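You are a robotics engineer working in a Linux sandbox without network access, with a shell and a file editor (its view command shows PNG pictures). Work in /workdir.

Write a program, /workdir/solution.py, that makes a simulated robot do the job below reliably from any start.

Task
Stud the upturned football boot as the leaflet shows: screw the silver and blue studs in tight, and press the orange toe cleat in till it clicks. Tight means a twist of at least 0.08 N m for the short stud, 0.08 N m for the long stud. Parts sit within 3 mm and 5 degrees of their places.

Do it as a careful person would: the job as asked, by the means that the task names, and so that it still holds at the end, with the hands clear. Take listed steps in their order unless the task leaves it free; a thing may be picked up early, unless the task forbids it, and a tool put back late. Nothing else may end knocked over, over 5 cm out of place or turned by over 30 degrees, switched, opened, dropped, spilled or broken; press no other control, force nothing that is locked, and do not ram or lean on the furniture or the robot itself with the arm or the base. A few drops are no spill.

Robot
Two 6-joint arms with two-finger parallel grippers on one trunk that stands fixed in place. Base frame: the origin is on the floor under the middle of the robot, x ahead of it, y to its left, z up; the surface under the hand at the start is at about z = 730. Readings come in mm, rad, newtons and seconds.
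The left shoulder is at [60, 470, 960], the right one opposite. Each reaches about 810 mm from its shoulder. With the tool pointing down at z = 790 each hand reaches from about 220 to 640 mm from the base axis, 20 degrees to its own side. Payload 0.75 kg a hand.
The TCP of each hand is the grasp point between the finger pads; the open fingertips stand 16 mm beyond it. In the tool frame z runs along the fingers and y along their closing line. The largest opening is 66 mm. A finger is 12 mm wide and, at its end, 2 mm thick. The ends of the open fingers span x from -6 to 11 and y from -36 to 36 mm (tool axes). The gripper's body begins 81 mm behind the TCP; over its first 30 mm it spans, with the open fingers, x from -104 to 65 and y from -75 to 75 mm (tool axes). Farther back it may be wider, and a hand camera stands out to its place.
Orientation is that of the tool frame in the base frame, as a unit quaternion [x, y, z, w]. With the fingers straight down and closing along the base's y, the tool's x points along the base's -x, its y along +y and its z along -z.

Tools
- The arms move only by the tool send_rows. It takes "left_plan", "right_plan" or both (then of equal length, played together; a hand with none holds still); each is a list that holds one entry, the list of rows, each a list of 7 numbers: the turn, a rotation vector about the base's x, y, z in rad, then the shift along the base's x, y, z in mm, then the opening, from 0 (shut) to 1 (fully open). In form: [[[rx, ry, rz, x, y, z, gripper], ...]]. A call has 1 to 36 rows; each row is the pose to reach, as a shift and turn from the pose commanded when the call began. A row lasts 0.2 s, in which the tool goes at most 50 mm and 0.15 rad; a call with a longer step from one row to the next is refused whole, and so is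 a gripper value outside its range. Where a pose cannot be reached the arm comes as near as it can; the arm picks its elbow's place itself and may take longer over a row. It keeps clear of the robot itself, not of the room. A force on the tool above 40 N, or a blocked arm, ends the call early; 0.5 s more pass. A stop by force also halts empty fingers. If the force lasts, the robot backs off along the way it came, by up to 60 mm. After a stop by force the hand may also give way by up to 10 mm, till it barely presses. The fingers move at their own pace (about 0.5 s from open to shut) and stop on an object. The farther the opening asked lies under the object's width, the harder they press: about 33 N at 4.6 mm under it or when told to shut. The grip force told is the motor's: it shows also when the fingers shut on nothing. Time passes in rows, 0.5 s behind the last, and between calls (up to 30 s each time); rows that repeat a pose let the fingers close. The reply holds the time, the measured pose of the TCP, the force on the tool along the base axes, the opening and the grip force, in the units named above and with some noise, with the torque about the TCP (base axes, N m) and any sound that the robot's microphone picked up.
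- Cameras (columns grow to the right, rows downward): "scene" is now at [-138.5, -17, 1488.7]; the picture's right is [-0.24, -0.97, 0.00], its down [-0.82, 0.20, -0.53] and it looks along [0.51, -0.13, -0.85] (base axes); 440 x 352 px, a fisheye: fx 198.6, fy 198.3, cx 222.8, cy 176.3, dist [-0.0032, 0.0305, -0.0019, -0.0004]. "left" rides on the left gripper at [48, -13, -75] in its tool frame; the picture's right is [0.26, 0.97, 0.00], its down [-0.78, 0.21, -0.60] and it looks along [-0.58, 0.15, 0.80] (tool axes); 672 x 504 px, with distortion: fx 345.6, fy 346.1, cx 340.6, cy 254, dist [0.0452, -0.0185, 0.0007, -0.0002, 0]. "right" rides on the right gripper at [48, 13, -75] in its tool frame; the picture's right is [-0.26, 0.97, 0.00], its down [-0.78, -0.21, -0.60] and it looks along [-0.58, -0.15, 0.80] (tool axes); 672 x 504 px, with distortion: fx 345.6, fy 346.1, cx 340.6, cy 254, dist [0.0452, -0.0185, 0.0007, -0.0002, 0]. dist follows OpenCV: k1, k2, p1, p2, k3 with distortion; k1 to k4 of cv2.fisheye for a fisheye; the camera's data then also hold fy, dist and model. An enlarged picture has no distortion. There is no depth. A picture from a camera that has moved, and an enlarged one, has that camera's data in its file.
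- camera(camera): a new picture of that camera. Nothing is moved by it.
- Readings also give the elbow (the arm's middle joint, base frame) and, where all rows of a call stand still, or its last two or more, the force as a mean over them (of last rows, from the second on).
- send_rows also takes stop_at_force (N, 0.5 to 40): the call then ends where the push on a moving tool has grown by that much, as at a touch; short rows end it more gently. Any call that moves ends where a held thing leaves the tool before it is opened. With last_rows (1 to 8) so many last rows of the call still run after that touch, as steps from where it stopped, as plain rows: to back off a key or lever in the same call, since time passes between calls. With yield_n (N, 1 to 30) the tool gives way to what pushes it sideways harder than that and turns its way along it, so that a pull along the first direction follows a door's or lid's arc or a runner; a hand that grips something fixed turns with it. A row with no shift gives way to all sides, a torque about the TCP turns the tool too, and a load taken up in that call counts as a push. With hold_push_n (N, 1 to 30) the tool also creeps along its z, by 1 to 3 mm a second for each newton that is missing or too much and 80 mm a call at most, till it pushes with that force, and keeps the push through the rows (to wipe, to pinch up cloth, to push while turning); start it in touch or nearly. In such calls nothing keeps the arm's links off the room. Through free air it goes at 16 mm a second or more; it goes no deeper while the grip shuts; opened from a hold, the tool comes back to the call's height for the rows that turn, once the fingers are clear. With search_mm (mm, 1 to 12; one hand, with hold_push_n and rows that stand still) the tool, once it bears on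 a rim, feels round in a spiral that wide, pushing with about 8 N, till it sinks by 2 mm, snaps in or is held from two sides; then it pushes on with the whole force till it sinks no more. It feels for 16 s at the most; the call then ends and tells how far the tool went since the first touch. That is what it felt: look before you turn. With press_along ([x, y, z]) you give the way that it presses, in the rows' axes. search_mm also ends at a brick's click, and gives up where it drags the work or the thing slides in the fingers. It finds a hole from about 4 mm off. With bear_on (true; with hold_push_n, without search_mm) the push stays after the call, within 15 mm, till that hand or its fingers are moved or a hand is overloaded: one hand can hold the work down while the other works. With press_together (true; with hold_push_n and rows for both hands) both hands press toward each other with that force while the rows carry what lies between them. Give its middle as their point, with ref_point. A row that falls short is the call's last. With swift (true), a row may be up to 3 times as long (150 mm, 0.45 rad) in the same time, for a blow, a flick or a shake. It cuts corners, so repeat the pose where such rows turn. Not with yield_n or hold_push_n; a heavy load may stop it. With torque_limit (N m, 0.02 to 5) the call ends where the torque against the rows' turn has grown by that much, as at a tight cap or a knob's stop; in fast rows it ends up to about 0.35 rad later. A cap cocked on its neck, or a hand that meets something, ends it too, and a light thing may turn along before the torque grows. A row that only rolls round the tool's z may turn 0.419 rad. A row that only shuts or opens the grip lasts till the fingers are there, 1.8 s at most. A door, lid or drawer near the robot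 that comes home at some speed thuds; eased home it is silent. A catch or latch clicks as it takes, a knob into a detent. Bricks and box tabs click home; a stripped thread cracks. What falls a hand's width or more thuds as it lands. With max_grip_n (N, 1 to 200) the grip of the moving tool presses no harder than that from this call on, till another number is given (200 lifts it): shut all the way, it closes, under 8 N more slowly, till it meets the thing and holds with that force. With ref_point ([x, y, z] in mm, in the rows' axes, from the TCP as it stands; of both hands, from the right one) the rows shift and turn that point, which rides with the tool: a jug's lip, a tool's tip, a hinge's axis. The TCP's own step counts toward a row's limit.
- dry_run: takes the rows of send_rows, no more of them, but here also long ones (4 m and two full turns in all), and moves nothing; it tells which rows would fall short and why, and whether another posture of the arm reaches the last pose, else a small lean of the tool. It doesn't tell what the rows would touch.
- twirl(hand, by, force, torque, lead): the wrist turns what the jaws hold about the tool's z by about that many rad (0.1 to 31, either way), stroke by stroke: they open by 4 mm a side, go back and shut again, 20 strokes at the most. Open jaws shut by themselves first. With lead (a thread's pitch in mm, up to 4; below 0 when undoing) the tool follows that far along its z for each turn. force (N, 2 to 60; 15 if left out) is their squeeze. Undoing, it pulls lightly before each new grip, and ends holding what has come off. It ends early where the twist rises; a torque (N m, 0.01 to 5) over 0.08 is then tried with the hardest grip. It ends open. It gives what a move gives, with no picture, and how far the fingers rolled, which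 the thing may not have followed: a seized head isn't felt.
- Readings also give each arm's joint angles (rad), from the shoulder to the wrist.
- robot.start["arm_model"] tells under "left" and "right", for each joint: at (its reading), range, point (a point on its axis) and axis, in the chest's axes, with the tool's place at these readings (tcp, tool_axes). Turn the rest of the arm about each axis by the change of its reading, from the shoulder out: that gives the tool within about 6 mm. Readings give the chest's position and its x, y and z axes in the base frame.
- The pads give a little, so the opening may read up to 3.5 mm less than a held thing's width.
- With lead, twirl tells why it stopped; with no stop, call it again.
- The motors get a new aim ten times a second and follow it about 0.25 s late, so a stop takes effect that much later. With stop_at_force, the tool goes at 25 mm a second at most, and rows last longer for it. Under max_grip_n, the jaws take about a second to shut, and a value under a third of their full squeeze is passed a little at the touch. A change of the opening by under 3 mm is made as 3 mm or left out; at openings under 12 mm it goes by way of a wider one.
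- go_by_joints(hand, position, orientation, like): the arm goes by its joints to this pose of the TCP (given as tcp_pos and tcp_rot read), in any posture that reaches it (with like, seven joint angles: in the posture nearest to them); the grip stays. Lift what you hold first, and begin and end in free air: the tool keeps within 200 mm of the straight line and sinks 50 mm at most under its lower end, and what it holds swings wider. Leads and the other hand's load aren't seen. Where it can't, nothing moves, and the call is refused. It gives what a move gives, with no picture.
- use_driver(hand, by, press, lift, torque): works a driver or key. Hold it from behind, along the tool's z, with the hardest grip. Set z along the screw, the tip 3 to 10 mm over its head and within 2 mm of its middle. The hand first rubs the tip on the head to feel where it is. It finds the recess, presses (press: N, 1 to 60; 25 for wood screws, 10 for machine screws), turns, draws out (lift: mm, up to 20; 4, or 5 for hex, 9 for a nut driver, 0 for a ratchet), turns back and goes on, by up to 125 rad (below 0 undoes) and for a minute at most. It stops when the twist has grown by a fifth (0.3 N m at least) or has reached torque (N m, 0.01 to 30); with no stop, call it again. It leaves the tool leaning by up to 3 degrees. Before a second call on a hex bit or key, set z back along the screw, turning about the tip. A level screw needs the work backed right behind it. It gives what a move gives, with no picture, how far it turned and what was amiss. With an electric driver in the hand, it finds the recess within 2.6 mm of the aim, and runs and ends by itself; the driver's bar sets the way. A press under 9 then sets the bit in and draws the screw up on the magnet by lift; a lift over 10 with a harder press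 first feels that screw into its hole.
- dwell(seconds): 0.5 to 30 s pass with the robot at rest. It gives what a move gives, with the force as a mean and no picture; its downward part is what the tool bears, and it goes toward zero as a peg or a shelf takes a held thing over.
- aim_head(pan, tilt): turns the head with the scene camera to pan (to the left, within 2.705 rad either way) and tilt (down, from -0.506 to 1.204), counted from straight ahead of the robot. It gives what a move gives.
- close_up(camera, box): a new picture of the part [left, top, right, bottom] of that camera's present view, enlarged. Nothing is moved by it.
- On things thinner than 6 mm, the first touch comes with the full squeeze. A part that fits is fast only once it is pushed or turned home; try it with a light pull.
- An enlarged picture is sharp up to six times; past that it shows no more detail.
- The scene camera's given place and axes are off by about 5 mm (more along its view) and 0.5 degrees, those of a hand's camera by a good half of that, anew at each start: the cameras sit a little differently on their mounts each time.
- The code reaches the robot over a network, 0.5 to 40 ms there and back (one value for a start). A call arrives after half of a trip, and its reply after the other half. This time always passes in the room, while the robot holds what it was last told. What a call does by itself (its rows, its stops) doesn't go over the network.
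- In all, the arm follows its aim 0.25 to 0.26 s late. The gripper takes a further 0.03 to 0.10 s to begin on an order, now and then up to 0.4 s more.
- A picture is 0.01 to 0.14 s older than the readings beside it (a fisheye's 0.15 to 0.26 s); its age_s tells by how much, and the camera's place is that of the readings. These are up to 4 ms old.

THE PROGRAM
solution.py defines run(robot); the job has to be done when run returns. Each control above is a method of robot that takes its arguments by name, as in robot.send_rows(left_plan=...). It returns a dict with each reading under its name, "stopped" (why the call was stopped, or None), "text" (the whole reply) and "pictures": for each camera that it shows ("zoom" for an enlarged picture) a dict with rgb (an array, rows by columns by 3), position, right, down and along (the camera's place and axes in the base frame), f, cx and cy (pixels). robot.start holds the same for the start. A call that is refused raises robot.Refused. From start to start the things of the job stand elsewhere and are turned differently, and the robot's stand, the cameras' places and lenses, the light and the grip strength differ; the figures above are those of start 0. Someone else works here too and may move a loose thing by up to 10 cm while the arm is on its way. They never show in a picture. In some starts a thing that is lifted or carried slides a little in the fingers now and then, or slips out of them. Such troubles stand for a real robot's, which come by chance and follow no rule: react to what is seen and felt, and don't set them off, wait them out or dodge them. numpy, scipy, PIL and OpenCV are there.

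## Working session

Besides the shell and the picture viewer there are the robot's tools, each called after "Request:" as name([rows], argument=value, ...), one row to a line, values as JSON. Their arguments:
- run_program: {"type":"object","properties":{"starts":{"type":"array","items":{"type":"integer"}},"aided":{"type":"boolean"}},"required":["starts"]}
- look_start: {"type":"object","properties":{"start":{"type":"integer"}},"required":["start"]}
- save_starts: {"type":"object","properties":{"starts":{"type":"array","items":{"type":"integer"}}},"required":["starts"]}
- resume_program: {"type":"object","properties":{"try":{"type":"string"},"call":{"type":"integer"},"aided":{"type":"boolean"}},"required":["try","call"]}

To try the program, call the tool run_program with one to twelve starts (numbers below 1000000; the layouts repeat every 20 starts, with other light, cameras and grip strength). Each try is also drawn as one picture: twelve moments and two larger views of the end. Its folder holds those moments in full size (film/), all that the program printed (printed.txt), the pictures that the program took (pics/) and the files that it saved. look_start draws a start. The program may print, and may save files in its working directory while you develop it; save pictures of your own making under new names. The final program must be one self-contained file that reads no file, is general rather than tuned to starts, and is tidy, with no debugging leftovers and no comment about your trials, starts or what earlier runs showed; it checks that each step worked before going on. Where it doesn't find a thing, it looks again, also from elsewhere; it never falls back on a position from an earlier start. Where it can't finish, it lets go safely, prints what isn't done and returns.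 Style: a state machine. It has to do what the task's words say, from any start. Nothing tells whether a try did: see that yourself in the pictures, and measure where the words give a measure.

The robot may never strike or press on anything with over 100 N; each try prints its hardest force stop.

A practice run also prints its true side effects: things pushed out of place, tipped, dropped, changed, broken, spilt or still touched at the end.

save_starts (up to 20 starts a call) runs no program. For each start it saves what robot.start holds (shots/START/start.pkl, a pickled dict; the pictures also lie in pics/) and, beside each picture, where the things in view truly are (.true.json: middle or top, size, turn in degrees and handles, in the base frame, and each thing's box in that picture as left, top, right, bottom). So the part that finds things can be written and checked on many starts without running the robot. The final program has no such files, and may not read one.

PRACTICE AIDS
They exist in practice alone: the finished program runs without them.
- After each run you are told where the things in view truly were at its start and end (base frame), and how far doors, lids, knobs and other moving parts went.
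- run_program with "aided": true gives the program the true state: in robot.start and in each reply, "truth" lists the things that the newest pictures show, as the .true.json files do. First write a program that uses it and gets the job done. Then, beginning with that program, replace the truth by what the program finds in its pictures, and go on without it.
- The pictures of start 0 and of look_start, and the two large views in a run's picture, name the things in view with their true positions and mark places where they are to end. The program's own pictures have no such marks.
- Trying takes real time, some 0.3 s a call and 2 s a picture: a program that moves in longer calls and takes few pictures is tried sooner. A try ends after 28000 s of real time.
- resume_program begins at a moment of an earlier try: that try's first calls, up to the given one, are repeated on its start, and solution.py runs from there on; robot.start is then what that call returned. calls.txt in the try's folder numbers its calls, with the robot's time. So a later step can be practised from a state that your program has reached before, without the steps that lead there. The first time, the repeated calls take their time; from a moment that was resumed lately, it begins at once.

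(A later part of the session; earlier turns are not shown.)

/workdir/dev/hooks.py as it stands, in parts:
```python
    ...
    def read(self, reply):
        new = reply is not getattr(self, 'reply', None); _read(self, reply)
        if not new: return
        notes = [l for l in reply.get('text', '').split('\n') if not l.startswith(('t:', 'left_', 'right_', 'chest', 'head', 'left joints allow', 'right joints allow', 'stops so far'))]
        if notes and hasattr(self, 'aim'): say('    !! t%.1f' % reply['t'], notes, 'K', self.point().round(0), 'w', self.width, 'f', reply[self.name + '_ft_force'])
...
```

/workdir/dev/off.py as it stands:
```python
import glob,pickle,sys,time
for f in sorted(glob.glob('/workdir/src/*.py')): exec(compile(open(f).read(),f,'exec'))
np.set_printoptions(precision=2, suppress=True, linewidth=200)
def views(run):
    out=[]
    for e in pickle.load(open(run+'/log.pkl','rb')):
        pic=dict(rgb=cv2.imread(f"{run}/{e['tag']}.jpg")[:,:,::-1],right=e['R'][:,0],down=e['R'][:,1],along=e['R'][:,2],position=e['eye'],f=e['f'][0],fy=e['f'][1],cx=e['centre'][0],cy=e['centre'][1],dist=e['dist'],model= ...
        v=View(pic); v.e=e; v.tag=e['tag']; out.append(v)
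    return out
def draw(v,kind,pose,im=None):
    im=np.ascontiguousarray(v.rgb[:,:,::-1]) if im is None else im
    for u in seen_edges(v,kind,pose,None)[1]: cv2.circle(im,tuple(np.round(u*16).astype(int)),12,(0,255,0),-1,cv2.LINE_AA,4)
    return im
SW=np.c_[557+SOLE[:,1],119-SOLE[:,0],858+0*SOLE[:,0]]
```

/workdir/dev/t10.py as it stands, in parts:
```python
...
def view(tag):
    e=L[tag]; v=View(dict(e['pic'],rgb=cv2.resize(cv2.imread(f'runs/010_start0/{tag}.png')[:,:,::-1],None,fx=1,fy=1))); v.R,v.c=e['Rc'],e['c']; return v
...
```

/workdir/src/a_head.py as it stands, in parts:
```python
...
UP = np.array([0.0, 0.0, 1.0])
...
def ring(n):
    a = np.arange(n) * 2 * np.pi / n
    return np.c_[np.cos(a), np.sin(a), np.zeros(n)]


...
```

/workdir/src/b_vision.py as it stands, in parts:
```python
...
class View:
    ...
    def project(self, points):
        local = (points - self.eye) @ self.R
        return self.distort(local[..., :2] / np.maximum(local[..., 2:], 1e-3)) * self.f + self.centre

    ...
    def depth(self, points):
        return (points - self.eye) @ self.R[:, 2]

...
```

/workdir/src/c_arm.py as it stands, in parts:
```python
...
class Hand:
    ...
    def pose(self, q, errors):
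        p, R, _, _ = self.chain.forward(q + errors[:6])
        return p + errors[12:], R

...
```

```bash
cd /workdir; cat > /tmp/t.py <<'E'
exec(open('/workdir/dev/off.py').read())
def blueness(view, kind, pose):
    points = np.vstack([5 * ring(12) + z * UP for z in (2, 5, 8)])
    x, y = np.clip(view.project(pose[0] + points @ pose[1].T), 0, view.size - 1).astype(int).T
    colours = np.log(view.smooth[y, x] + 12)
    return np.median(colours[:, 2] - colours[:, 0])
for r in sorted(glob.glob('/workdir/runs/021*')+glob.glob('/workdir/runs/020*')):
    out={}
    for v in views(r):
        if not v.e.get('fits'): continue
        kind,p=v.e['fits'][0]
        far=v.depth(p[0])>190
        if far:
            kind,p=min(v.e['fits'],key=lambda f:abs(f[1][0][2]-745))
            if min(abs(p[0][1]-255),abs(p[0][1]+215))>20: continue
            if p[0][1]<0: kind='cleat' if p[0][0]>585 else 'long'
        out.setdefault((kind,far),[]).append(blueness(v,kind,p))
    print(r[-12:],' '.join('%s%s %.2f..%.2f'%(k[0][0],'F' if k[1] else 'n',min(x),max(x)) for k,x in sorted(out.items())))
E
python /tmp/t.py
```

```text
s/020_start1 cn -1.77..-1.63 cF -1.41..-1.41 ln 0.71..1.16 lF 0.63..0.66 sn -0.68..-0.12 sF -0.37..-0.23
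/020_start10 cn -1.74..-1.59 cF -1.82..-1.82 ln 0.57..1.10 lF 0.51..0.56 sn -0.69..-0.21 sF -0.39..-0.23
/020_start11 cn -1.53..-1.36 cF -1.71..-1.71 ln 0.85..1.19 lF 0.90..0.96 sn -0.65..-0.17 sF -0.32..-0.27
/020_start12 ln 0.82..1.23 lF 0.82..0.85 sn -0.58..-0.07 sF -0.26..-0.18
s/020_start2 cn -1.68..-1.53 cF -1.80..-1.80 ln 0.77..1.28 lF 0.69..0.79 sn -0.50..-0.02 sF -0.21..-0.13
s/020_start3 cn -1.80..-1.63 cF -1.89..-1.89 ln 0.63..1.30 lF 0.59..0.61 sn -0.49..-0.04 sF -0.11..-0.06
s/020_start4 cn -1.71..-1.50 cF -1.83..-1.83 ln 0.77..1.16 lF 0.76..0.84 sn -0.60..-0.14 sF -0.37..-0.23
s/020_start5 cn -1.68..-1.52 cF -1.76..-1.76 ln 0.76..1.20 lF 0.73..0.73 sn -0.56..-0.13 sF -0.29..-0.20
s/020_start6 cn -1.56..-1.44 cF -1.76..-1.76 ln 0.77..1.20 lF 0.84..0.90 sn -0.61..-0.10 sF -0.21..-0.17
s/020_start7 cn -1.62..-1.52 cF -1.79..-1.79 ln 0.76..1.18 lF 0.70..0.71 sn -0.60..-0.14 sF -0.30..-0.22
s/020_start8 cn -1.83..-1.67 cF -1.86..-1.86 ln 0.64..1.13 lF 0.55..0.55 sn -0.70..-0.16 sF -0.35..-0.18
s/020_start9 cn -2.01..-1.80 cF -1.47..-1.47 ln 0.58..1.08 lF 0.48..0.66 sn -0.65..-0.23 sF -0.31..-0.27
/021_start13 cn -1.88..-1.59 cF -1.86..-1.86 ln 0.60..1.02 lF 0.52..0.56 sn -0.76..-0.25 sF -0.54..-0.36
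/021_start14 cn -1.69..-1.57 cF -1.88..-1.88 ln 0.68..1.20 lF 0.69..0.72 sn -0.61..-0.11 sF -0.37..-0.19
/021_start15 cn -1.65..-1.39 cF -1.78..-1.78 ln 0.84..1.26 lF 0.84..0.91 sn -0.55..-0.05 sF -0.23..-0.14
/021_start16 cn -1.89..-1.66 cF -1.85..-1.85 ln 0.61..1.13 lF 0.58..0.60 sn -0.69..-0.20 sF -0.36..-0.25
/021_start17 cn -1.76..-1.63 cF -1.85..-1.85 ln 0.63..1.21 lF 0.57..0.63 sn -0.55..-0.13 sF -0.41..-0.13
/021_start18 lF 0.56..0.56 sn 0.85..1.15
/021_start19 sn -0.46..0.02 sF -0.18..-0.15
/021_start20 cn -1.57..-1.36 cF -1.73..-1.73 ln 0.81..1.24 lF 0.79..0.80 sn -0.58..-0.04 sF -0.24..-0.07
/021_start21 ln 0.59..0.96 lF 0.48..0.64 sn -0.75..-0.24 sF -0.49..-0.37
/021_start22 cn -1.60..-1.49 cF -1.83..-1.83 ln 0.78..1.22 lF 0.86..0.87 sn -0.58..-0.07 sF -0.28..-0.19
/021_start23 lF 0.71..0.71 sn 0.68..1.17
/021_start24 cn -1.57..-1.35 cF -1.76..-1.76 ln 0.78..1.29 lF 0.92..0.92 sn -0.53..-0.05 sF -0.17..-0.06
```

```bash
cd /workdir && cat src/a_head.py src/b_vision.py
```

```text
"""Stud the upturned football boot: silver studs, blue studs, then the orange toe cleat.

The sockets lie beyond the reach of a hand that points straight down, so every part is gripped
with a leaning hand, and a stud is screwed in by swinging that hand round the stud's axis, one
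flat of the hexagon at a time. Each arm first calibrates its joints and its camera on the boot's
sockets. Lengths are in mm; azimuths, tilts and yaws are in degrees.
"""
import math

import cv2
import numpy as np
from scipy.ndimage import map_coordinates
from scipy.spatial.transform import Rotation

UP = np.array([0.0, 0.0, 1.0])

# The sole's sockets (along it from heel to toe, across it) and the part that each one takes.
SOLE = np.array([[171, 29], [171, -31], [119, 29], [119, -27], [0, 21], [0, -21], [212, -4]], float)
TAKES = ["short"] * 4 + ["long"] * 2 + ["cleat"]
NAMES = {"short": "silver stud", "long": "blue stud", "cleat": "toe cleat"}

# Round shapes as (radius, height) from the part's shoulder, or from the top of a socket's boss.
PROFILE = {
    "short": [(7.8, 8.0), (6.3, 11.0), (4.0, 13.0)],
    "long": [(7.8, 8.0), (6.2, 17.0), (4.0, 19.0)],
    "cleat": [(8.0, 0.0), (8.0, 8.0), (5.0, 12.0)],
    "boss": [(11.1, -6.0), (9.5, 0.0)],
}
STUDS = ("short", "long")
FLATS, HEX_RADIUS, HEX_HEIGHT, MOUTH_RADIUS = 16.0, 9.238, 8.0, 4.5

TABLE = 730.0
BENCH = np.array([[200, -520], [820, 520]])  # the part of the table that is searched

TIP = np.array([8.5, 0.0, 15.8])  # the fingertips' lower corner in the tool frame
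JOINTS = [0, 1, 3, 4, 5, 6]  # the readings that belong to real joints
FULL_OPENING = 66.0


class Trouble(Exception):
    """A step did not work."""


# ---------------------------------------------------------------- geometry

def rot(vector):
    return cv2.Rodrigues(np.array(vector, float))[0]


def rotvec(R):
    return Rotation.from_matrix(R).as_rotvec()


def spin(degrees):
    return rot(UP * math.radians(degrees))


def unit(v):
    return v / np.maximum(np.linalg.norm(v, axis=-1, keepdims=True), 1e-9)


def ring(n):
    a = np.arange(n) * 2 * np.pi / n
    return np.c_[np.cos(a), np.sin(a), np.zeros(n)]


def bearing(v):
    return math.degrees(math.atan2(v[1], v[0]))


def wrap(angle, period):
    return (angle + period / 2) % period - period / 2


def leaning(azimuth, tilt):
    """Tool orientation with the fingers leaning toward the azimuth and the camera beneath them."""
    return spin(azimuth) @ rot([0, math.pi - math.radians(tilt), 0])


def slant(R):
    """Angle between a frame's z and the vertical."""
    return math.degrees(math.acos(min(1.0, R[2, 2])))


# ---------------------------------------------------------------- vision

class View:
    """A picture and the camera that took it."""

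    def __init__(self, picture, place=None):
        self.rgb = picture["rgb"]
        self.size = np.array(self.rgb.shape[1::-1])
        axes = np.column_stack([picture["right"], picture["down"], picture["along"]])
        self.eye, self.R = place or (np.array(picture["position"], float), Rotation.from_matrix(axes).as_matrix())
        self.f = np.array([picture["f"], picture.get("fy", picture["f"])])
        self.centre = np.array([picture["cx"], picture["cy"]])
        self.dist = picture["dist"] if picture.get("model") == "radial" else None
        self.smooth = blur(self.rgb.astype(np.float32), 0.8)

    def distort(self, x):
        if self.dist is None:
            return x
        k1, k2, p1, p2, k3 = self.dist
        a, b, r2 = x[..., 0], x[..., 1], np.minimum((x * x).sum(-1), 2.5)
        k = 1 + r2 * (k1 + r2 * (k2 + r2 * k3))
        return np.stack([a * k + 2 * p1 * a * b + p2 * (r2 + 2 * a * a),
                         b * k + p1 * (r2 + 2 * b * b) + 2 * p2 * a * b], -1)

    def project(self, points):
        local = (points - self.eye) @ self.R
        return self.distort(local[..., :2] / np.maximum(local[..., 2:], 1e-3)) * self.f + self.centre

    def ray(self, pixels):
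        """Directions through the pixels, scaled to a depth of one."""
        x = seen = (np.asarray(pixels, float) - self.centre) / self.f
        for _ in range(4):
            x = x + seen - self.distort(x)
        return np.concatenate([x, np.ones_like(x[..., :1])], -1) @ self.R.T

    def on_level(self, pixels, z):
        rays = self.ray(pixels)
        return self.eye + rays * (z - self.eye[2]) / np.minimum(rays[..., 2:], -1e-3)

    def depth(self, points):
        return (points - self.eye) @ self.R[:, 2]

    def scale(self, point):
        """Pixels per mm at the point."""
        return self.f[0] / max(self.depth(point), 1.0)

    def inside(self, pixels, margin=2):
        return ((pixels > margin) & (pixels < self.size - 1 - margin)).all(-1)

    def plan(self, z):
        """The log colours of the bench as if seen from above at level z, a pixel to 2 mm."""
        x, y = np.meshgrid(*(np.arange(low, high, 2.0) for low, high in BENCH.T), indexing="ij")
        points = np.dstack([x, y, np.full_like(x, z)])
        pixels = self.project(points).astype(np.float32)
        seen = self.inside(pixels) & (self.depth(points) > 0.6 * np.linalg.norm(points - self.eye, axis=2))
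        colours = cv2.remap(self.smooth, pixels, None, cv2.INTER_LINEAR, borderMode=cv2.BORDER_REPLICATE)
        return points, np.log(colours + 12), seen

    def normals(self, points, tangents):
        pixels = self.project(points)
        t = unit(self.project(points + 0.05 * tangents) - pixels)
        return pixels, np.c_[-t[:, 1], t[:, 0]]

    def find_edges(self, pixels, normals, reach, polarity=None):
        """The strongest edge along each normal: its pixel, its contrast and whether there is one."""
        steps = np.arange(-reach - 1, reach + 1.01, 0.5)
        at = pixels[:, None] + steps[:, None] * normals[:, None]
        colours = np.stack([map_coordinates(self.smooth[..., k], [at[..., 1], at[..., 0]], order=1, mode="nearest")
                            for k in range(3)], -1)
        change, steps = colours[:, 2:] - colours[:, :-2], steps[1:-1]
        contrast = np.linalg.norm(change, axis=2)
        if polarity is not None:
            contrast *= np.where(polarity[:, None] * change.sum(2) < 0, 0.15, 1)
        j = np.clip((contrast * (1 - 0.4 * (steps / (reach + 1)) ** 2)).argmax(1), 1, len(steps) - 2)
        a, b, c = (contrast[np.arange(len(j)), j + k] for k in (-1, 0, 1))
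        offset = steps[j] + 0.25 * (a - c) / np.minimum(a - 2 * b + c, -1e-6)
        found = (b >= a) & (b >= c) & (b > 4) & self.inside(pixels, reach + 2)
        return pixels + offset[:, None] * normals, b, found


def blur(image, sigma):
    return cv2.GaussianBlur(image, (0, 0), sigma)


def summits(score, least, count):
    """Indices of the highest local peaks, best first."""
    rows, columns = np.nonzero((score == cv2.dilate(score, np.ones((9, 9)))) & (score > least))
    order = np.argsort(-score[rows, columns])[:count]
    return rows[order], columns[order]


def find_sockets(view):
    """The tops of the seven bosses, from their pattern of dark spots on the white sole, or None."""
    level = TABLE + 120
    points, colours, seen = view.plan(level)
    blue = np.exp(colours[..., 2])
    darkness = (cv2.morphologyEx(blur(blue, 1), cv2.MORPH_CLOSE, np.ones((17, 17))) - blur(blue, 2)) * seen
    at = summits(darkness, 20, 120)
    spots, strength, model = points[at][:, :2] @ [1, 1j], darkness[at], SOLE @ [1, 1j]
    best, best_score = None, 0
    for heel in spots:
        for stretch in (spots - heel) / (model[0] - model[5]):
            if abs(abs(stretch) - 1) > 0.15:
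                continue
            miss = np.abs(heel + stretch * (model - model[5])[:, None] - spots)
            score = (strength[miss.argmin(1)] * np.maximum(1 - (miss.min(1) / 8) ** 2, 0)).sum()
            if miss.min(1).max() < 7 and score > best_score:
                best, best_score = spots[miss.argmin(1)], score
    if best is None:
        return None
    (stretch, origin), *_ = np.linalg.lstsq(np.c_[model, np.ones(len(model))], best, rcond=None)
    flat = origin + stretch * model
    return view.eye + (np.c_[flat.real, flat.imag, np.full(len(flat), level)] - view.eye) / abs(stretch)


def find_blobs(view, kind):
    """Places that stand out from the wood all round them by the part's colour, best first."""
    points, colours, seen = view.plan(TABLE + 25)
    blueness = colours[..., 2] - colours[..., 0]
    tint = blur(-blueness if kind == "cleat" else blueness, 1.8)
    around = np.sort([np.roll(tint, shift, (0, 1)) for shift in np.round(10 * ring(12)[:, :2]).astype(int)], 0)
    contrast = (tint - around[-3]) * seen
    at = summits(contrast, 0.5 if kind == "long" else 0.12, 12)
    lit = np.exp(blur(colours.max(2), 6))[at] > 60
    return points[at][lit & ((contrast[at] < 0.8) | (kind != "short"))]


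def boss_edges(top, eye):
    """Points and tangents of a boss's rims, and where they must run from dark to light."""
    (base_radius, base_z), (top_radius, _) = PROFILE["boss"]
    out = ring(40)
    along = np.cross(UP, out)
    upper, lower = top + top_radius * out, top + base_radius * out + base_z * UP
    facing = ((out + UP * (top_radius - base_radius) / base_z) * unit(eye - upper)).sum(1)
    near = facing > 0.12
    polarity = np.r_[facing <= -0.05, np.ones(near.sum())]
    return np.vstack([upper, lower[near]]), np.vstack([along, along[near]]), polarity


def boss_peaks(view, top, radius):
    """Pixels within the radius of the expected one that look like a boss, with score and size."""
    points, tangents, polarity = boss_edges(top, view.eye)
    pixels, normals = view.normals(points, tangents)
    expected, size = view.project(top), np.ptp(pixels[:, 0])
    k = min(1.0, 22 / size)
    grey = cv2.resize(view.smooth[..., 2], None, fx=k, fy=k, interpolation=cv2.INTER_AREA)
    grey = blur(np.log(grey + 25), 0.8)
    slope = np.array([cv2.Sobel(grey, cv2.CV_32F, 1, 0), cv2.Sobel(grey, cv2.CV_32F, 0, 1)])
    slope /= np.hypot(*slope) + 0.25
    weight = np.where(polarity > 0, 1, 0.3)
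    x, y = np.clip(np.round((pixels - expected) * k).astype(int) + 20, 0, 40).T
    score = 0
    for image, normal in zip(slope, normals.T):
        kernel = np.zeros((41, 41), np.float32)
        np.add.at(kernel, (y, x), normal * weight / weight.sum())
        score = score + cv2.filter2D(image, -1, kernel, borderType=cv2.BORDER_CONSTANT)
    y, x = np.nonzero((score == cv2.dilate(score, np.ones((7, 7)))) & (score > 0.3))
    peaks = [(p, s, size) for p, s in zip((np.c_[x, y] + 0.5) / k - 0.5, score[y, x])
             if np.linalg.norm(p - expected) < radius]
    return sorted(peaks, key=lambda peak: -peak[1])[:10]


def match_sockets(view, sockets, spread):
    """The pixel of each socket that can be told, found as one pattern."""
    expected = view.project(sockets)
    peaks = []
    for k, top in enumerate(sockets):
        if view.depth(top) > 40 and view.inside(expected[k], -40):
            radius = 2.6 * view.f[0] * math.hypot(spread[1], spread[0] / view.depth(top))
            peaks += [(k, complex(*p), score, size) for p, score, size in boss_peaks(view, top, radius)]
    z = expected @ [1, 1j]
    best, best_score = {}, 0
    for i, (k1, p1, _, _) in enumerate(peaks):
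        for k2, p2, _, _ in peaks[i + 1:]:
            stretch = (p2 - p1) / (z[k2] - z[k1]) if k1 != k2 else 0
            if abs(stretch - 1) > 0.25:
                continue
            match = {}
            for k, p, score, size in peaks:
                room = 0.3 * size + 0.05 * min(abs(z[k] - z[k1]), abs(z[k] - z[k2]))
                miss = abs(p - p1 - stretch * (z[k] - z[k1])) / room
                value = (score - 0.2) * (1 - 0.5 * miss * miss)
                if miss < 1 and value > match.get(k, (0,))[0]:
                    match[k] = (value, p)
            total = sum(value for value, _ in match.values()) - abs(stretch - 1)
            if total > best_score:
                best, best_score = match, total
    return {k: (p.real, p.imag) for k, (_, p) in best.items()}


def align(view, pose, prior, spread, points, pixels, normals, sigma, rounds=3):
    """Robust steps that lay a body's points on the lines through the pixels; also the misses."""
    (p, R), weight = pose, 1 / np.array(spread, float) ** 2
    for _ in range(rounds):
        arms = points @ R.T
        seen = view.project(p + arms)
        miss = ((seen - pixels) * normals).sum(1) / sigma
        nudges = [*np.eye(3), *(np.cross(axis, arms) / 100 for axis in np.eye(3))]
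        J = np.column_stack([((view.project(p + arms + 0.01 * d) - seen) * normals).sum(1) / sigma for d in nudges])
        J *= np.repeat([100, 10000], 3)
        trust = 0.3 / (1 + miss * miss) ** 2
        step = -np.linalg.solve((J.T * trust) @ J + np.diag(weight),
                                J.T @ (trust * miss) + weight * np.r_[p - prior[0], rotvec(R @ prior[1].T)])
        p, R = p + step[:3], rot(step[3:]) @ R
    return (p, R), miss


def fit_boot(view, sockets, spread):
    """Where the sockets' middle lies in this view and how the sole is turned from the expected."""
    match = match_sockets(view, sockets, spread)
    if len(match) < 4:
        return None
    middle = sockets.mean(0)
    pose = prior = (middle, np.eye(3))
    spread = [spread[0] + spread[1] * view.depth(middle)] * 3 + [spread[1]] * 3
    points, pixels = np.repeat(sockets[list(match)] - middle, 2, 0), np.repeat(list(match.values()), 2, 0)
    for sigma in (60, 20, 6):
        pose, _ = align(view, pose, prior, np.multiply(spread, 10), points, pixels, np.tile(np.eye(2), (len(match), 1)), sigma)
    for reach in (4, 3, 2, 1.5, 1.5):
        p, R = pose
        edges = [boss_edges(top - middle, (view.eye - p) @ R) for top in sockets]
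        owner = np.concatenate([[k] * len(e[0]) for k, e in enumerate(edges)])
        points, tangents, polarity = (np.concatenate(e) for e in zip(*edges))
        expected, normals = view.normals(p + points @ R.T, tangents @ R.T)
        pixels, _, found = view.find_edges(expected, normals, reach, polarity)
        outer = found & (polarity > 0)
        if outer.sum() < 50:
            return None
        glare = np.median(((pixels - expected) * normals).sum(1)[outer])
        pixels -= glare * normals * polarity[:, None]
        sigma = np.where(polarity[found] > 0, 0.4, 0.6) * reach
        pose, miss = align(view, pose, prior, spread, points[found], pixels[found], normals[found], sigma)
    share = np.bincount(owner[found][np.abs(miss) < 0.75], minlength=len(sockets)) / np.bincount(owner)
    return pose if (share > 0.5).sum() >= 5 else None


def part_edges(kind, eye):
    """Points and tangents of the edges of a part that the eye sees, all in the part's frame."""
    profile = np.array(PROFILE[kind])
    circles = [profile[0], profile[-1]]
    if kind == "boss":
        circles.append((MOUTH_RADIUS, 0.0))
    if kind == "cleat" and math.hypot(*eye[:2]) > eye[2] / 2:
        del circles[0]  # from the side its foot is lost against its own boss, which is orange too
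    lines = []
    for (r0, z0), (r1, z1) in zip(profile, profile[1:]):
        cosine = (r0 + (r1 - r0) / (z1 - z0) * (eye[2] - z0)) / math.hypot(*eye[:2])
        for side in (-1, 1) if abs(cosine) < 1 else ():
            out = spin(bearing(eye) + side * math.degrees(math.acos(cosine)))[:, 0]
            lines.append((r0 * out + z0 * UP, r1 * out + z1 * UP))
    if kind in STUDS:
        corners, rise = HEX_RADIUS * ring(6), HEX_HEIGHT * UP
        for a, b in zip(corners, np.roll(corners, 1, 0)):
            lines += [(a, b), (a + rise, b + rise), (a, a + rise)]
    points = [r * ring(int(6 * r)) + z * UP for r, z in circles]
    tangents = [np.cross(UP, ring(int(6 * r))) for r, _ in circles]
    for a, b in lines:
        n = max(2, int(np.linalg.norm(b - a) / 0.8))
        points.append(a + np.outer((np.arange(n) + 0.5) / n, b - a))
        tangents.append(np.tile(unit(b - a), (n, 1)))
    points, tangents = np.vstack(points), np.vstack(tangents)
    sight = points[:, None] + unit(eye - points)[:, None] * np.arange(0.5, 22, 0.75)[:, None]
    z, radius = sight[..., 2], np.hypot(sight[..., 0], sight[..., 1])
    solid = radius < np.interp(z, profile[:, 1], profile[:, 0], left=0, right=0) - 0.08
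    if kind in STUDS:
        solid |= (z > 0) & (z < HEX_HEIGHT) & ((sight @ ring(12)[1::2].T).max(-1) < FLATS / 2 - 0.05)
    seen = ~solid.any(1)
    return points[seen], tangents[seen]


def seen_edges(view, kind, pose, cover):
    """The part's edges that the picture can show, outside the covering polygon if there is one."""
    p, R = pose
    points, tangents = part_edges(kind, (view.eye - p) @ R)
    pixels, normals = view.normals(p + points @ R.T, tangents @ R.T)
    free = [cover is None or cv2.pointPolygonTest(cover, tuple(pixel), True) < -3 for pixel in pixels]
    return points[free], pixels[free], normals[free]


def outline(view, kind, pose):
    """The polygon that a part covers in the picture."""
    shape = [(3.2, -6.0), (HEX_RADIUS, 0.0), (HEX_RADIUS, HEX_HEIGHT), PROFILE[kind][-1]]
    points = np.vstack([r * ring(12) + z * UP for r, z in shape])
    return cv2.convexHull(view.project(pose[0] + points @ pose[1].T).astype(np.float32))


def seek_part(view, kind, p, turns, radius, cover=None):
    """Score and pose of the best match of the part's edges within the radius of p, at p's depth."""
    scale = view.scale(p)
    k = min(1.0, 2.2 / scale)
    small = cv2.resize(view.smooth, None, fx=k, fy=k, interpolation=cv2.INTER_AREA)
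    small = blur(np.log(small + 25), 0.7)
    gx, gy = cv2.Sobel(small, cv2.CV_32F, 1, 0), cv2.Sobel(small, cv2.CV_32F, 0, 1)
    field = np.array([(gx * gx - gy * gy).sum(2), (2 * gx * gy).sum(2)]) / ((gx * gx + gy * gy).sum(2) + 0.08)
    grid = (np.dstack(np.indices(small.shape[:2])[::-1]) + 0.5) / k - 0.5
    expected = view.project(p)
    near = np.linalg.norm(grid - expected, axis=2) < radius * scale
    best = (0.0, (p, turns[0]))
    for R in turns:
        _, pixels, normals = seen_edges(view, kind, (p, R), cover)
        x, y = np.clip(np.round((pixels - expected) * k).astype(int) + 50, 0, 100).T
        score = 0
        for image, value in zip(field, (normals[:, 0] ** 2 - normals[:, 1] ** 2, 2 * normals.prod(1))):
            kernel = np.zeros((101, 101), np.float32)
            np.add.at(kernel, (y, x), value / max(len(x), 1))
            score = score + cv2.filter2D(image.astype(np.float32), -1, kernel, borderType=cv2.BORDER_CONSTANT) * near
        at = np.unravel_index(score.argmax(), score.shape)
        if score[at] > best[0]:
            best = (score[at], (view.eye + view.ray(grid[at]) * view.depth(p), R))
    return best


def fit_part(view, kind, pose, spread, cover=None):
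    """The share of the part's edges that fit, and its pose refined on them."""
    fits = [refine(view, kind, pose, spread, cover, reaches)
            for reaches in ((1.2, 0.8, 0.5, 0.3, 0.3), (0.5, 0.4, 0.3, 0.3))]
    return max(fits, key=lambda fit: fit[0])


def refine(view, kind, pose, spread, cover, reaches):
    prior = pose
    for mm in reaches:
        reach = max(1.5, mm * view.scale(pose[0]))
        points, expected, normals = seen_edges(view, kind, pose, cover)
        if len(points) < 30:
            return 0.0, prior
        pixels, contrast, found = view.find_edges(expected, normals, reach)
        if found.sum() < 20:
            return 0.0, prior
        sigma = 0.25 * reach * np.sqrt(1 + 10 / contrast[found])
        pose, miss = align(view, pose, prior, spread, points[found], pixels[found], normals[found], sigma)
    return (np.abs(miss) < 1.2).sum() / len(points), pose
```

```bash
cd /workdir && cat src/c_arm.py
```

```text
# ---------------------------------------------------------------- arms

class Chain:
    """The kinematics of one arm as its motors know them."""

    def __init__(self, start, name):
        model = start["arm_model"][name]
        origin, axes = np.array(start["chest position"]), np.array(start["chest axes"])
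        self.at = np.array(model["at"])[JOINTS]
        self.points = np.array(model["point"])[JOINTS] @ axes + origin
        self.axes = unit(np.array(model["axis"])[JOINTS] @ axes)
        self.tcp = np.array(model["tcp"]) @ axes + origin
        self.tool = Rotation.from_matrix((np.array(model["tool_axes"]) @ axes).T).as_matrix()
        self.wrist = (self.points[4] - self.tcp) @ self.tool

    def forward(self, q):
        """The TCP, the tool's axes, and each joint's point and axis."""
        R, t, points, axes = np.eye(3), np.zeros(3), [], []
        for point, axis, angle in zip(self.points, self.axes, q - self.at):
            points.append(R @ point + t)
            axes.append(R @ axis)
            R = R @ rot(axis * angle)
            t = points[-1] - R @ point
        return R @ self.tcp + t, R @ self.tool, np.array(points), np.array(axes)

    def jacobian(self, q, point=np.zeros(3)):
        p, R, points, axes = self.forward(q)
        return np.vstack([np.cross(axes, p + R @ point - points).T, axes.T])

    def inverse(self, p, R):
        """Joint angles for the pose with the elbow up and the wrist unflipped, or None."""
        shoulder, elbow, wrist = self.points[[1, 2, 4]]
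        a, b = np.linalg.norm(elbow - shoulder), np.linalg.norm(wrist - elbow)
        reach = p + R @ self.wrist - shoulder
        if not 100 < np.linalg.norm(reach) < a + b - 0.5:
            return None

        def first_three(d):
            c = np.linalg.norm(d)
            lift = math.asin(d[2] / c) + math.acos((a * a + c * c - b * b) / (2 * a * c))
            bend = math.acos((a * a + b * b - c * c) / (2 * a * b))
            return np.array([math.atan2(d[1], d[0]) * self.axes[0, 2], -lift, -bend])

        q = np.r_[self.at[:3] + first_three(reach) - first_three(wrist - shoulder), 0, 0, 0]
        _, straight, _, axes = self.forward(q)
        basis = np.column_stack([axes[3], axes[4], np.cross(axes[3], axes[4])])
        q[3:] = Rotation.from_matrix(basis.T @ R @ straight.T @ basis).as_euler("XYX")
        q[5] *= np.sign(axes[3] @ axes[5])
        weight = np.repeat([1, 200], 3)
        for _ in range(3):
            p1, R1, _, _ = self.forward(q)
            J = self.jacobian(q) * weight[:, None]
            q = q + np.linalg.solve(J.T @ J + 4 * np.eye(6), J.T @ (np.r_[p - p1, rotvec(R @ R1.T)] * weight))
        return q

    def fuse(self, reply, name):
        """Joint angles from the readings of the joints, the TCP and the elbow together."""
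        q = np.array(reply[name + "_joint angles"])[JOINTS]
        p, R, points, axes = self.forward(q)
        turn = rotvec(Rotation.from_quat(reply[name + "_tcp_rot"]).as_matrix() @ R.T)
        elbow = np.cross(axes, points[2] - points).T * [1, 1, 0, 0, 0, 0]
        noise = np.repeat([0.12, 0.0012, 0.1, 0.001, 0.001], 3)
        A = np.vstack([self.jacobian(q), elbow, np.eye(6)]) / noise[:, None]
        b = np.r_[reply[name + "_tcp_pos"] - p, turn, reply[name + "_elbow"] - points[2], np.zeros(6)] / noise
        return q + np.linalg.lstsq(A, b, rcond=None)[0]


class Hand:
    """One arm, steered by its joints so that their sag and friction can be made up for."""

    LOWEST = np.array([-2.5, -1.0, 0.25, -2.8, 0.15, -2.9])
    HIGHEST = np.array([2.5, 1.19, 2.5, 2.8, 2.0, 2.9])
    # How far joint zeros, camera place, camera turn and the arm's base may be off.
    UNKNOWN = np.repeat([0.05, 0.05, 3.0, 0.006, 15.0], 3)
    # A joint's lag behind its aim when it last turned backward, and when it last turned forward.
    LAG = np.array([[2, 50, 15, 3, 4, 3], [-2, 6, 1, -3, -3, -3]]) / 1000
    STIFFNESS = np.array([180, 180, 300, 130, 130, 130])  # N m per rad

    def __init__(self, robot, name):
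        self.robot, self.name, self.side = robot, name, 1 if name == "left" else -1
        self.chain = Chain(robot.start, name)
        self.errors, self.sightings, self.misfit = np.zeros(15), [], np.zeros(0)
        self.lag, self.push = self.LAG.copy(), np.zeros(6)
        self.read(robot.start)
        self.aim, self.opening = self.q, min(self.width, FULL_OPENING)
        self.lens = View(robot.start["pictures"][name])
        self.mount = (self.lens.eye - self.p) @ self.R, self.R.T @ self.lens.R

    # ---- where things are

    def read(self, reply):
        self.reply, self.q = reply, self.chain.fuse(reply, self.name)
        self.p, self.R = self.pose(self.q, self.errors)
        self.width = reply[self.name + "_width"]

    def pose(self, q, errors):
        p, R, _, _ = self.chain.forward(q + errors[:6])
        return p + errors[12:], R

    def camera(self, q, errors):
        p, R = self.pose(q, errors)
        return p + R @ (self.mount[0] + errors[6:9]), R @ rot(errors[9:12]) @ self.mount[1]

    def point(self, local=TIP):
        return self.p + self.R @ local

    def toward(self, point):
        return bearing(point - self.chain.points[1])

    def solve(self, point, R, local=TIP):
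        """Joint readings that put the tool's local point on the point, or None."""
        q = self.chain.inverse(point - R @ local - self.errors[12:], R)
        if q is None:
            return None
        q = q - self.errors[:6]
        return q if (q > self.LOWEST).all() and (q < self.HIGHEST).all() else None

    def joints(self, point, R, local=TIP):
        q = self.solve(point, R, local)
        if q is None:
            raise Trouble(f"the {self.name} hand cannot reach {point.round()}")
        return q

    # ---- seeing

    def look(self, point=None, zoom=3):
        """A picture from the calibrated camera, enlarged round the point if one is given."""
        place = self.camera(self.q, self.errors)
        if point is None:
            return View(self.robot.camera(camera=self.name)["pictures"][self.name], place)
        self.lens.eye, self.lens.R = place
        half = self.lens.size / (2 * zoom)
        middle = np.clip(self.lens.project(point), half, self.lens.size - half)
        box = [int(x) for x in (*(middle - half), *(middle + half))]
        return View(self.robot.close_up(camera=self.name, box=box)["pictures"]["zoom"], place)

    def sight_boot(self, sockets):
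        """Adds a picture of the boot to the calibration, if the boot is found in it."""
        view = self.look()
        pose = fit_boot(view, sockets, (20, 0.07) if len(self.sightings) < 3 else (6, 0.03))
        if pose is None:
            return
        self.sightings.append((self.q, (pose[0] - view.eye) @ view.R, view.R.T @ pose[1]))

        def misses(errors):
            out = []
            for q, p, R in self.sightings:
                eye, axes = self.camera(q, errors)
                out += [(eye + axes @ p - sockets.mean(0)) / 0.3, rotvec(axes @ R) / 0.0015]
            return np.concatenate(out)

        for softness in (1e4, 1e4, 30, 9, 9):
            miss = misses(self.errors)
            J = np.column_stack([(misses(self.errors + 1e-3 * d) - miss) / 1e-3 for d in np.diag(self.UNKNOWN)])
            trust = 1 / (1 + miss * miss / softness)
            step = np.linalg.solve((J.T * trust) @ J + np.eye(15), J.T @ (trust * miss) + self.errors / self.UNKNOWN)
            self.errors = self.errors - step * self.UNKNOWN
        self.misfit = np.abs(misses(self.errors)).reshape(-1, 6).max(1)
        self.read(self.reply)

    # ---- moving

    def drag(self, q):
        """The middle and the half width of each joint's lag; the shoulder's grows with the reach."""
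        _, _, points, _ = self.chain.forward(q)
        load = np.ones(6)
        load[1] = math.hypot(*(points[4] - points[1])[:2]) / 520
        return load * self.lag.mean(0), load * (self.lag[0] - self.lag[1]) / 2

    def neutral(self, q):
        """The aim at which the arm neither rises nor sinks from q."""
        return q - self.drag(q)[0]

    def plan(self, path, q, aim):
        """Aims that take the joints along the path, from q where they rest under the given aim."""
        middle, band = self.drag(q)
        self.push, aims = np.clip((aim - q + middle) / band, -1, 1), []
        for goal in path:
            self.push = np.clip(self.push + (goal - q) / [0.0004, 0.0006, 0.003, 0.002, 0.0015, 0.004], -1, 1)
            q = goal
            middle, band = self.drag(q)
            aims.append(q - middle + band * self.push)
        return aims

    def learn(self, goal, rate=1.0):
        """Corrects the lags by where the last planned move ended."""
        miss = np.clip(self.q - goal, -0.012, 0.012) * [0.3, 0.7, 0.2, 0.1, 0.15, 0.1] * rate
        self.lag += np.array([self.push == -1, self.push == 1]) * miss
        room = np.array([[1.5, 18, 6, 2, 2, 2], [1.5, 12, 6, 2, 2, 2]]) / 1000
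        self.lag = np.clip(self.lag, self.LAG - room, self.LAG + room)

    def send(self, steps, **options):
        """Runs (aim, opening) steps as rows."""
        rows, last = [], self.aim
        for aim, opening in steps:
            (p0, R0), (p1, R1) = self.chain.forward(last)[:2], self.chain.forward(aim)[:2]
            n = max(1, math.ceil(max(np.linalg.norm(p1 - p0) / 46, np.linalg.norm(rotvec(R1 @ R0.T)) / 0.145)))
            rows += [(last + (aim - last) * i / n, opening) for i in range(1, n + 1)]
            last = aim
        for first in range(0, len(rows), 36):
            p0, R0 = self.chain.forward(self.aim)[:2]
            plan = []
            for aim, opening in rows[first:first + 36]:
                p, R = self.chain.forward(aim)[:2]
                plan.append([*rotvec(R @ R0.T).tolist(), *(p - p0).tolist(), opening / FULL_OPENING])
            self.read(self.robot.send_rows(**{self.name + "_plan": [plan]}, **options))
            self.aim, self.opening = aim, opening
            if self.reply["stopped"]:
                self.aim = self.q
                raise Trouble(self.reply["stopped"])

    def follow(self, path, opening=None, rate=1.0):
        opening = self.opening if opening is None else opening
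        self.send([(aim, opening) for aim in self.plan(path, self.q, self.aim)])
        self.learn(path[-1], rate)

    def jump(self, point, R):
        """Goes by the robot's own joint move, which also makes its commanded pose known."""
        aim = self.neutral(self.joints(point, R))
        p, R = self.chain.forward(aim)[:2]
        turn = Rotation.from_matrix(R).as_quat().tolist()
        like = np.insert(aim, 2, 0).tolist()
        self.read(self.robot.go_by_joints(hand=self.name, position=p.tolist(), orientation=turn, like=like))
        self.aim = aim

    def travel(self, point, R, local=TIP, opening=None):
        """Goes straight in joint space, which keeps the wrist from flipping."""
        goal = self.joints(point, R, local)
        n = max(1, math.ceil(max(np.abs(goal - self.q) / [0.06, 0.06, 0.09, 0.2, 0.12, 0.2])))
        self.follow([self.q + (goal - self.q) * i / n for i in range(1, n + 1)], opening, 0.3)

    def move(self, point, R, local=TIP, opening=None, step=25.0):
        """Takes the tool's local point along a straight line."""
        start, turn = self.point(local), rotvec(R @ self.R.T)
        n = max(1, math.ceil(max(np.linalg.norm(point - start) / step, np.linalg.norm(turn) / 0.12)))
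        shares = np.arange(1, n + 1) / n
        self.follow([self.joints(start + (point - start) * s, rot(turn * s) @ self.R, local) for s in shares], opening, 0.5)

    def nudge(self, shift, turn, local, rows=1, level=False):
        """A small step, made mainly with the joints that move most surely.

        A level step leaves the shoulder, which has the most friction, alone and lets the height drift.
        """
        weight = 1 / np.array([0.3, 0.3, 1.5 if level else 0.3, 0.012, 0.012, 0.012])
        A = self.chain.jacobian(self.q + self.errors[:6], local) * weight[:, None]
        stiffness = np.diag(1 / np.array([0.05, 1e-5 if level else 0.03, 0.004, 0.01, 0.02, 0.05]) ** 2)
        step = np.linalg.solve(A.T @ A + stiffness, A.T @ (np.r_[shift, turn] * weight))
        self.follow([self.q + step * i / rows for i in range(1, rows + 1)], rate=0.3 * (rows == 1))

    def settle(self, point, R, local=TIP, across=1.2, height=1.2):
        """Trims the pose till it is near enough; the longer that takes, the less exact it need be."""
        for slack in np.linspace(1, 2.5, 14):
            miss, turn = point - self.point(local), rotvec(R @ self.R.T)
            level = abs(miss[2]) < slack * height
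            if level and math.hypot(*miss[:2]) < slack * across and np.linalg.norm(turn) < slack * 0.03:
                return
            if np.linalg.norm(turn) > 0.03 or np.linalg.norm(miss) > 10:
                self.follow([self.joints(point, R, local)], rate=0.5)
            else:
                self.nudge(miss, turn, local, level=level)
        raise Trouble(f"the {self.name} hand does not get to {point.round()}")

    def bear(self, force, q, local):
        """Presses the tool's local point straight down with the force, from the posture q."""
        torque = -self.chain.jacobian(q, local)[2] * force / 1000
        middle, band = self.drag(q)
        aim = q - middle + band * np.clip(torque / 0.05, -1, 1) + torque / self.STIFFNESS
        self.send([((self.aim + aim) / 2, self.opening)] + [(aim, self.opening)] * 2)

    def fingers(self, opening, **options):
        """Opens or shuts the fingers while the arm rests."""
        rest = self.neutral(self.q)
        self.send([(rest, self.opening), (rest, opening)], **options)

    def park(self):
        self.jump(np.array([330.0, 340.0 * self.side, 985.0]), leaning(0, 0))
```

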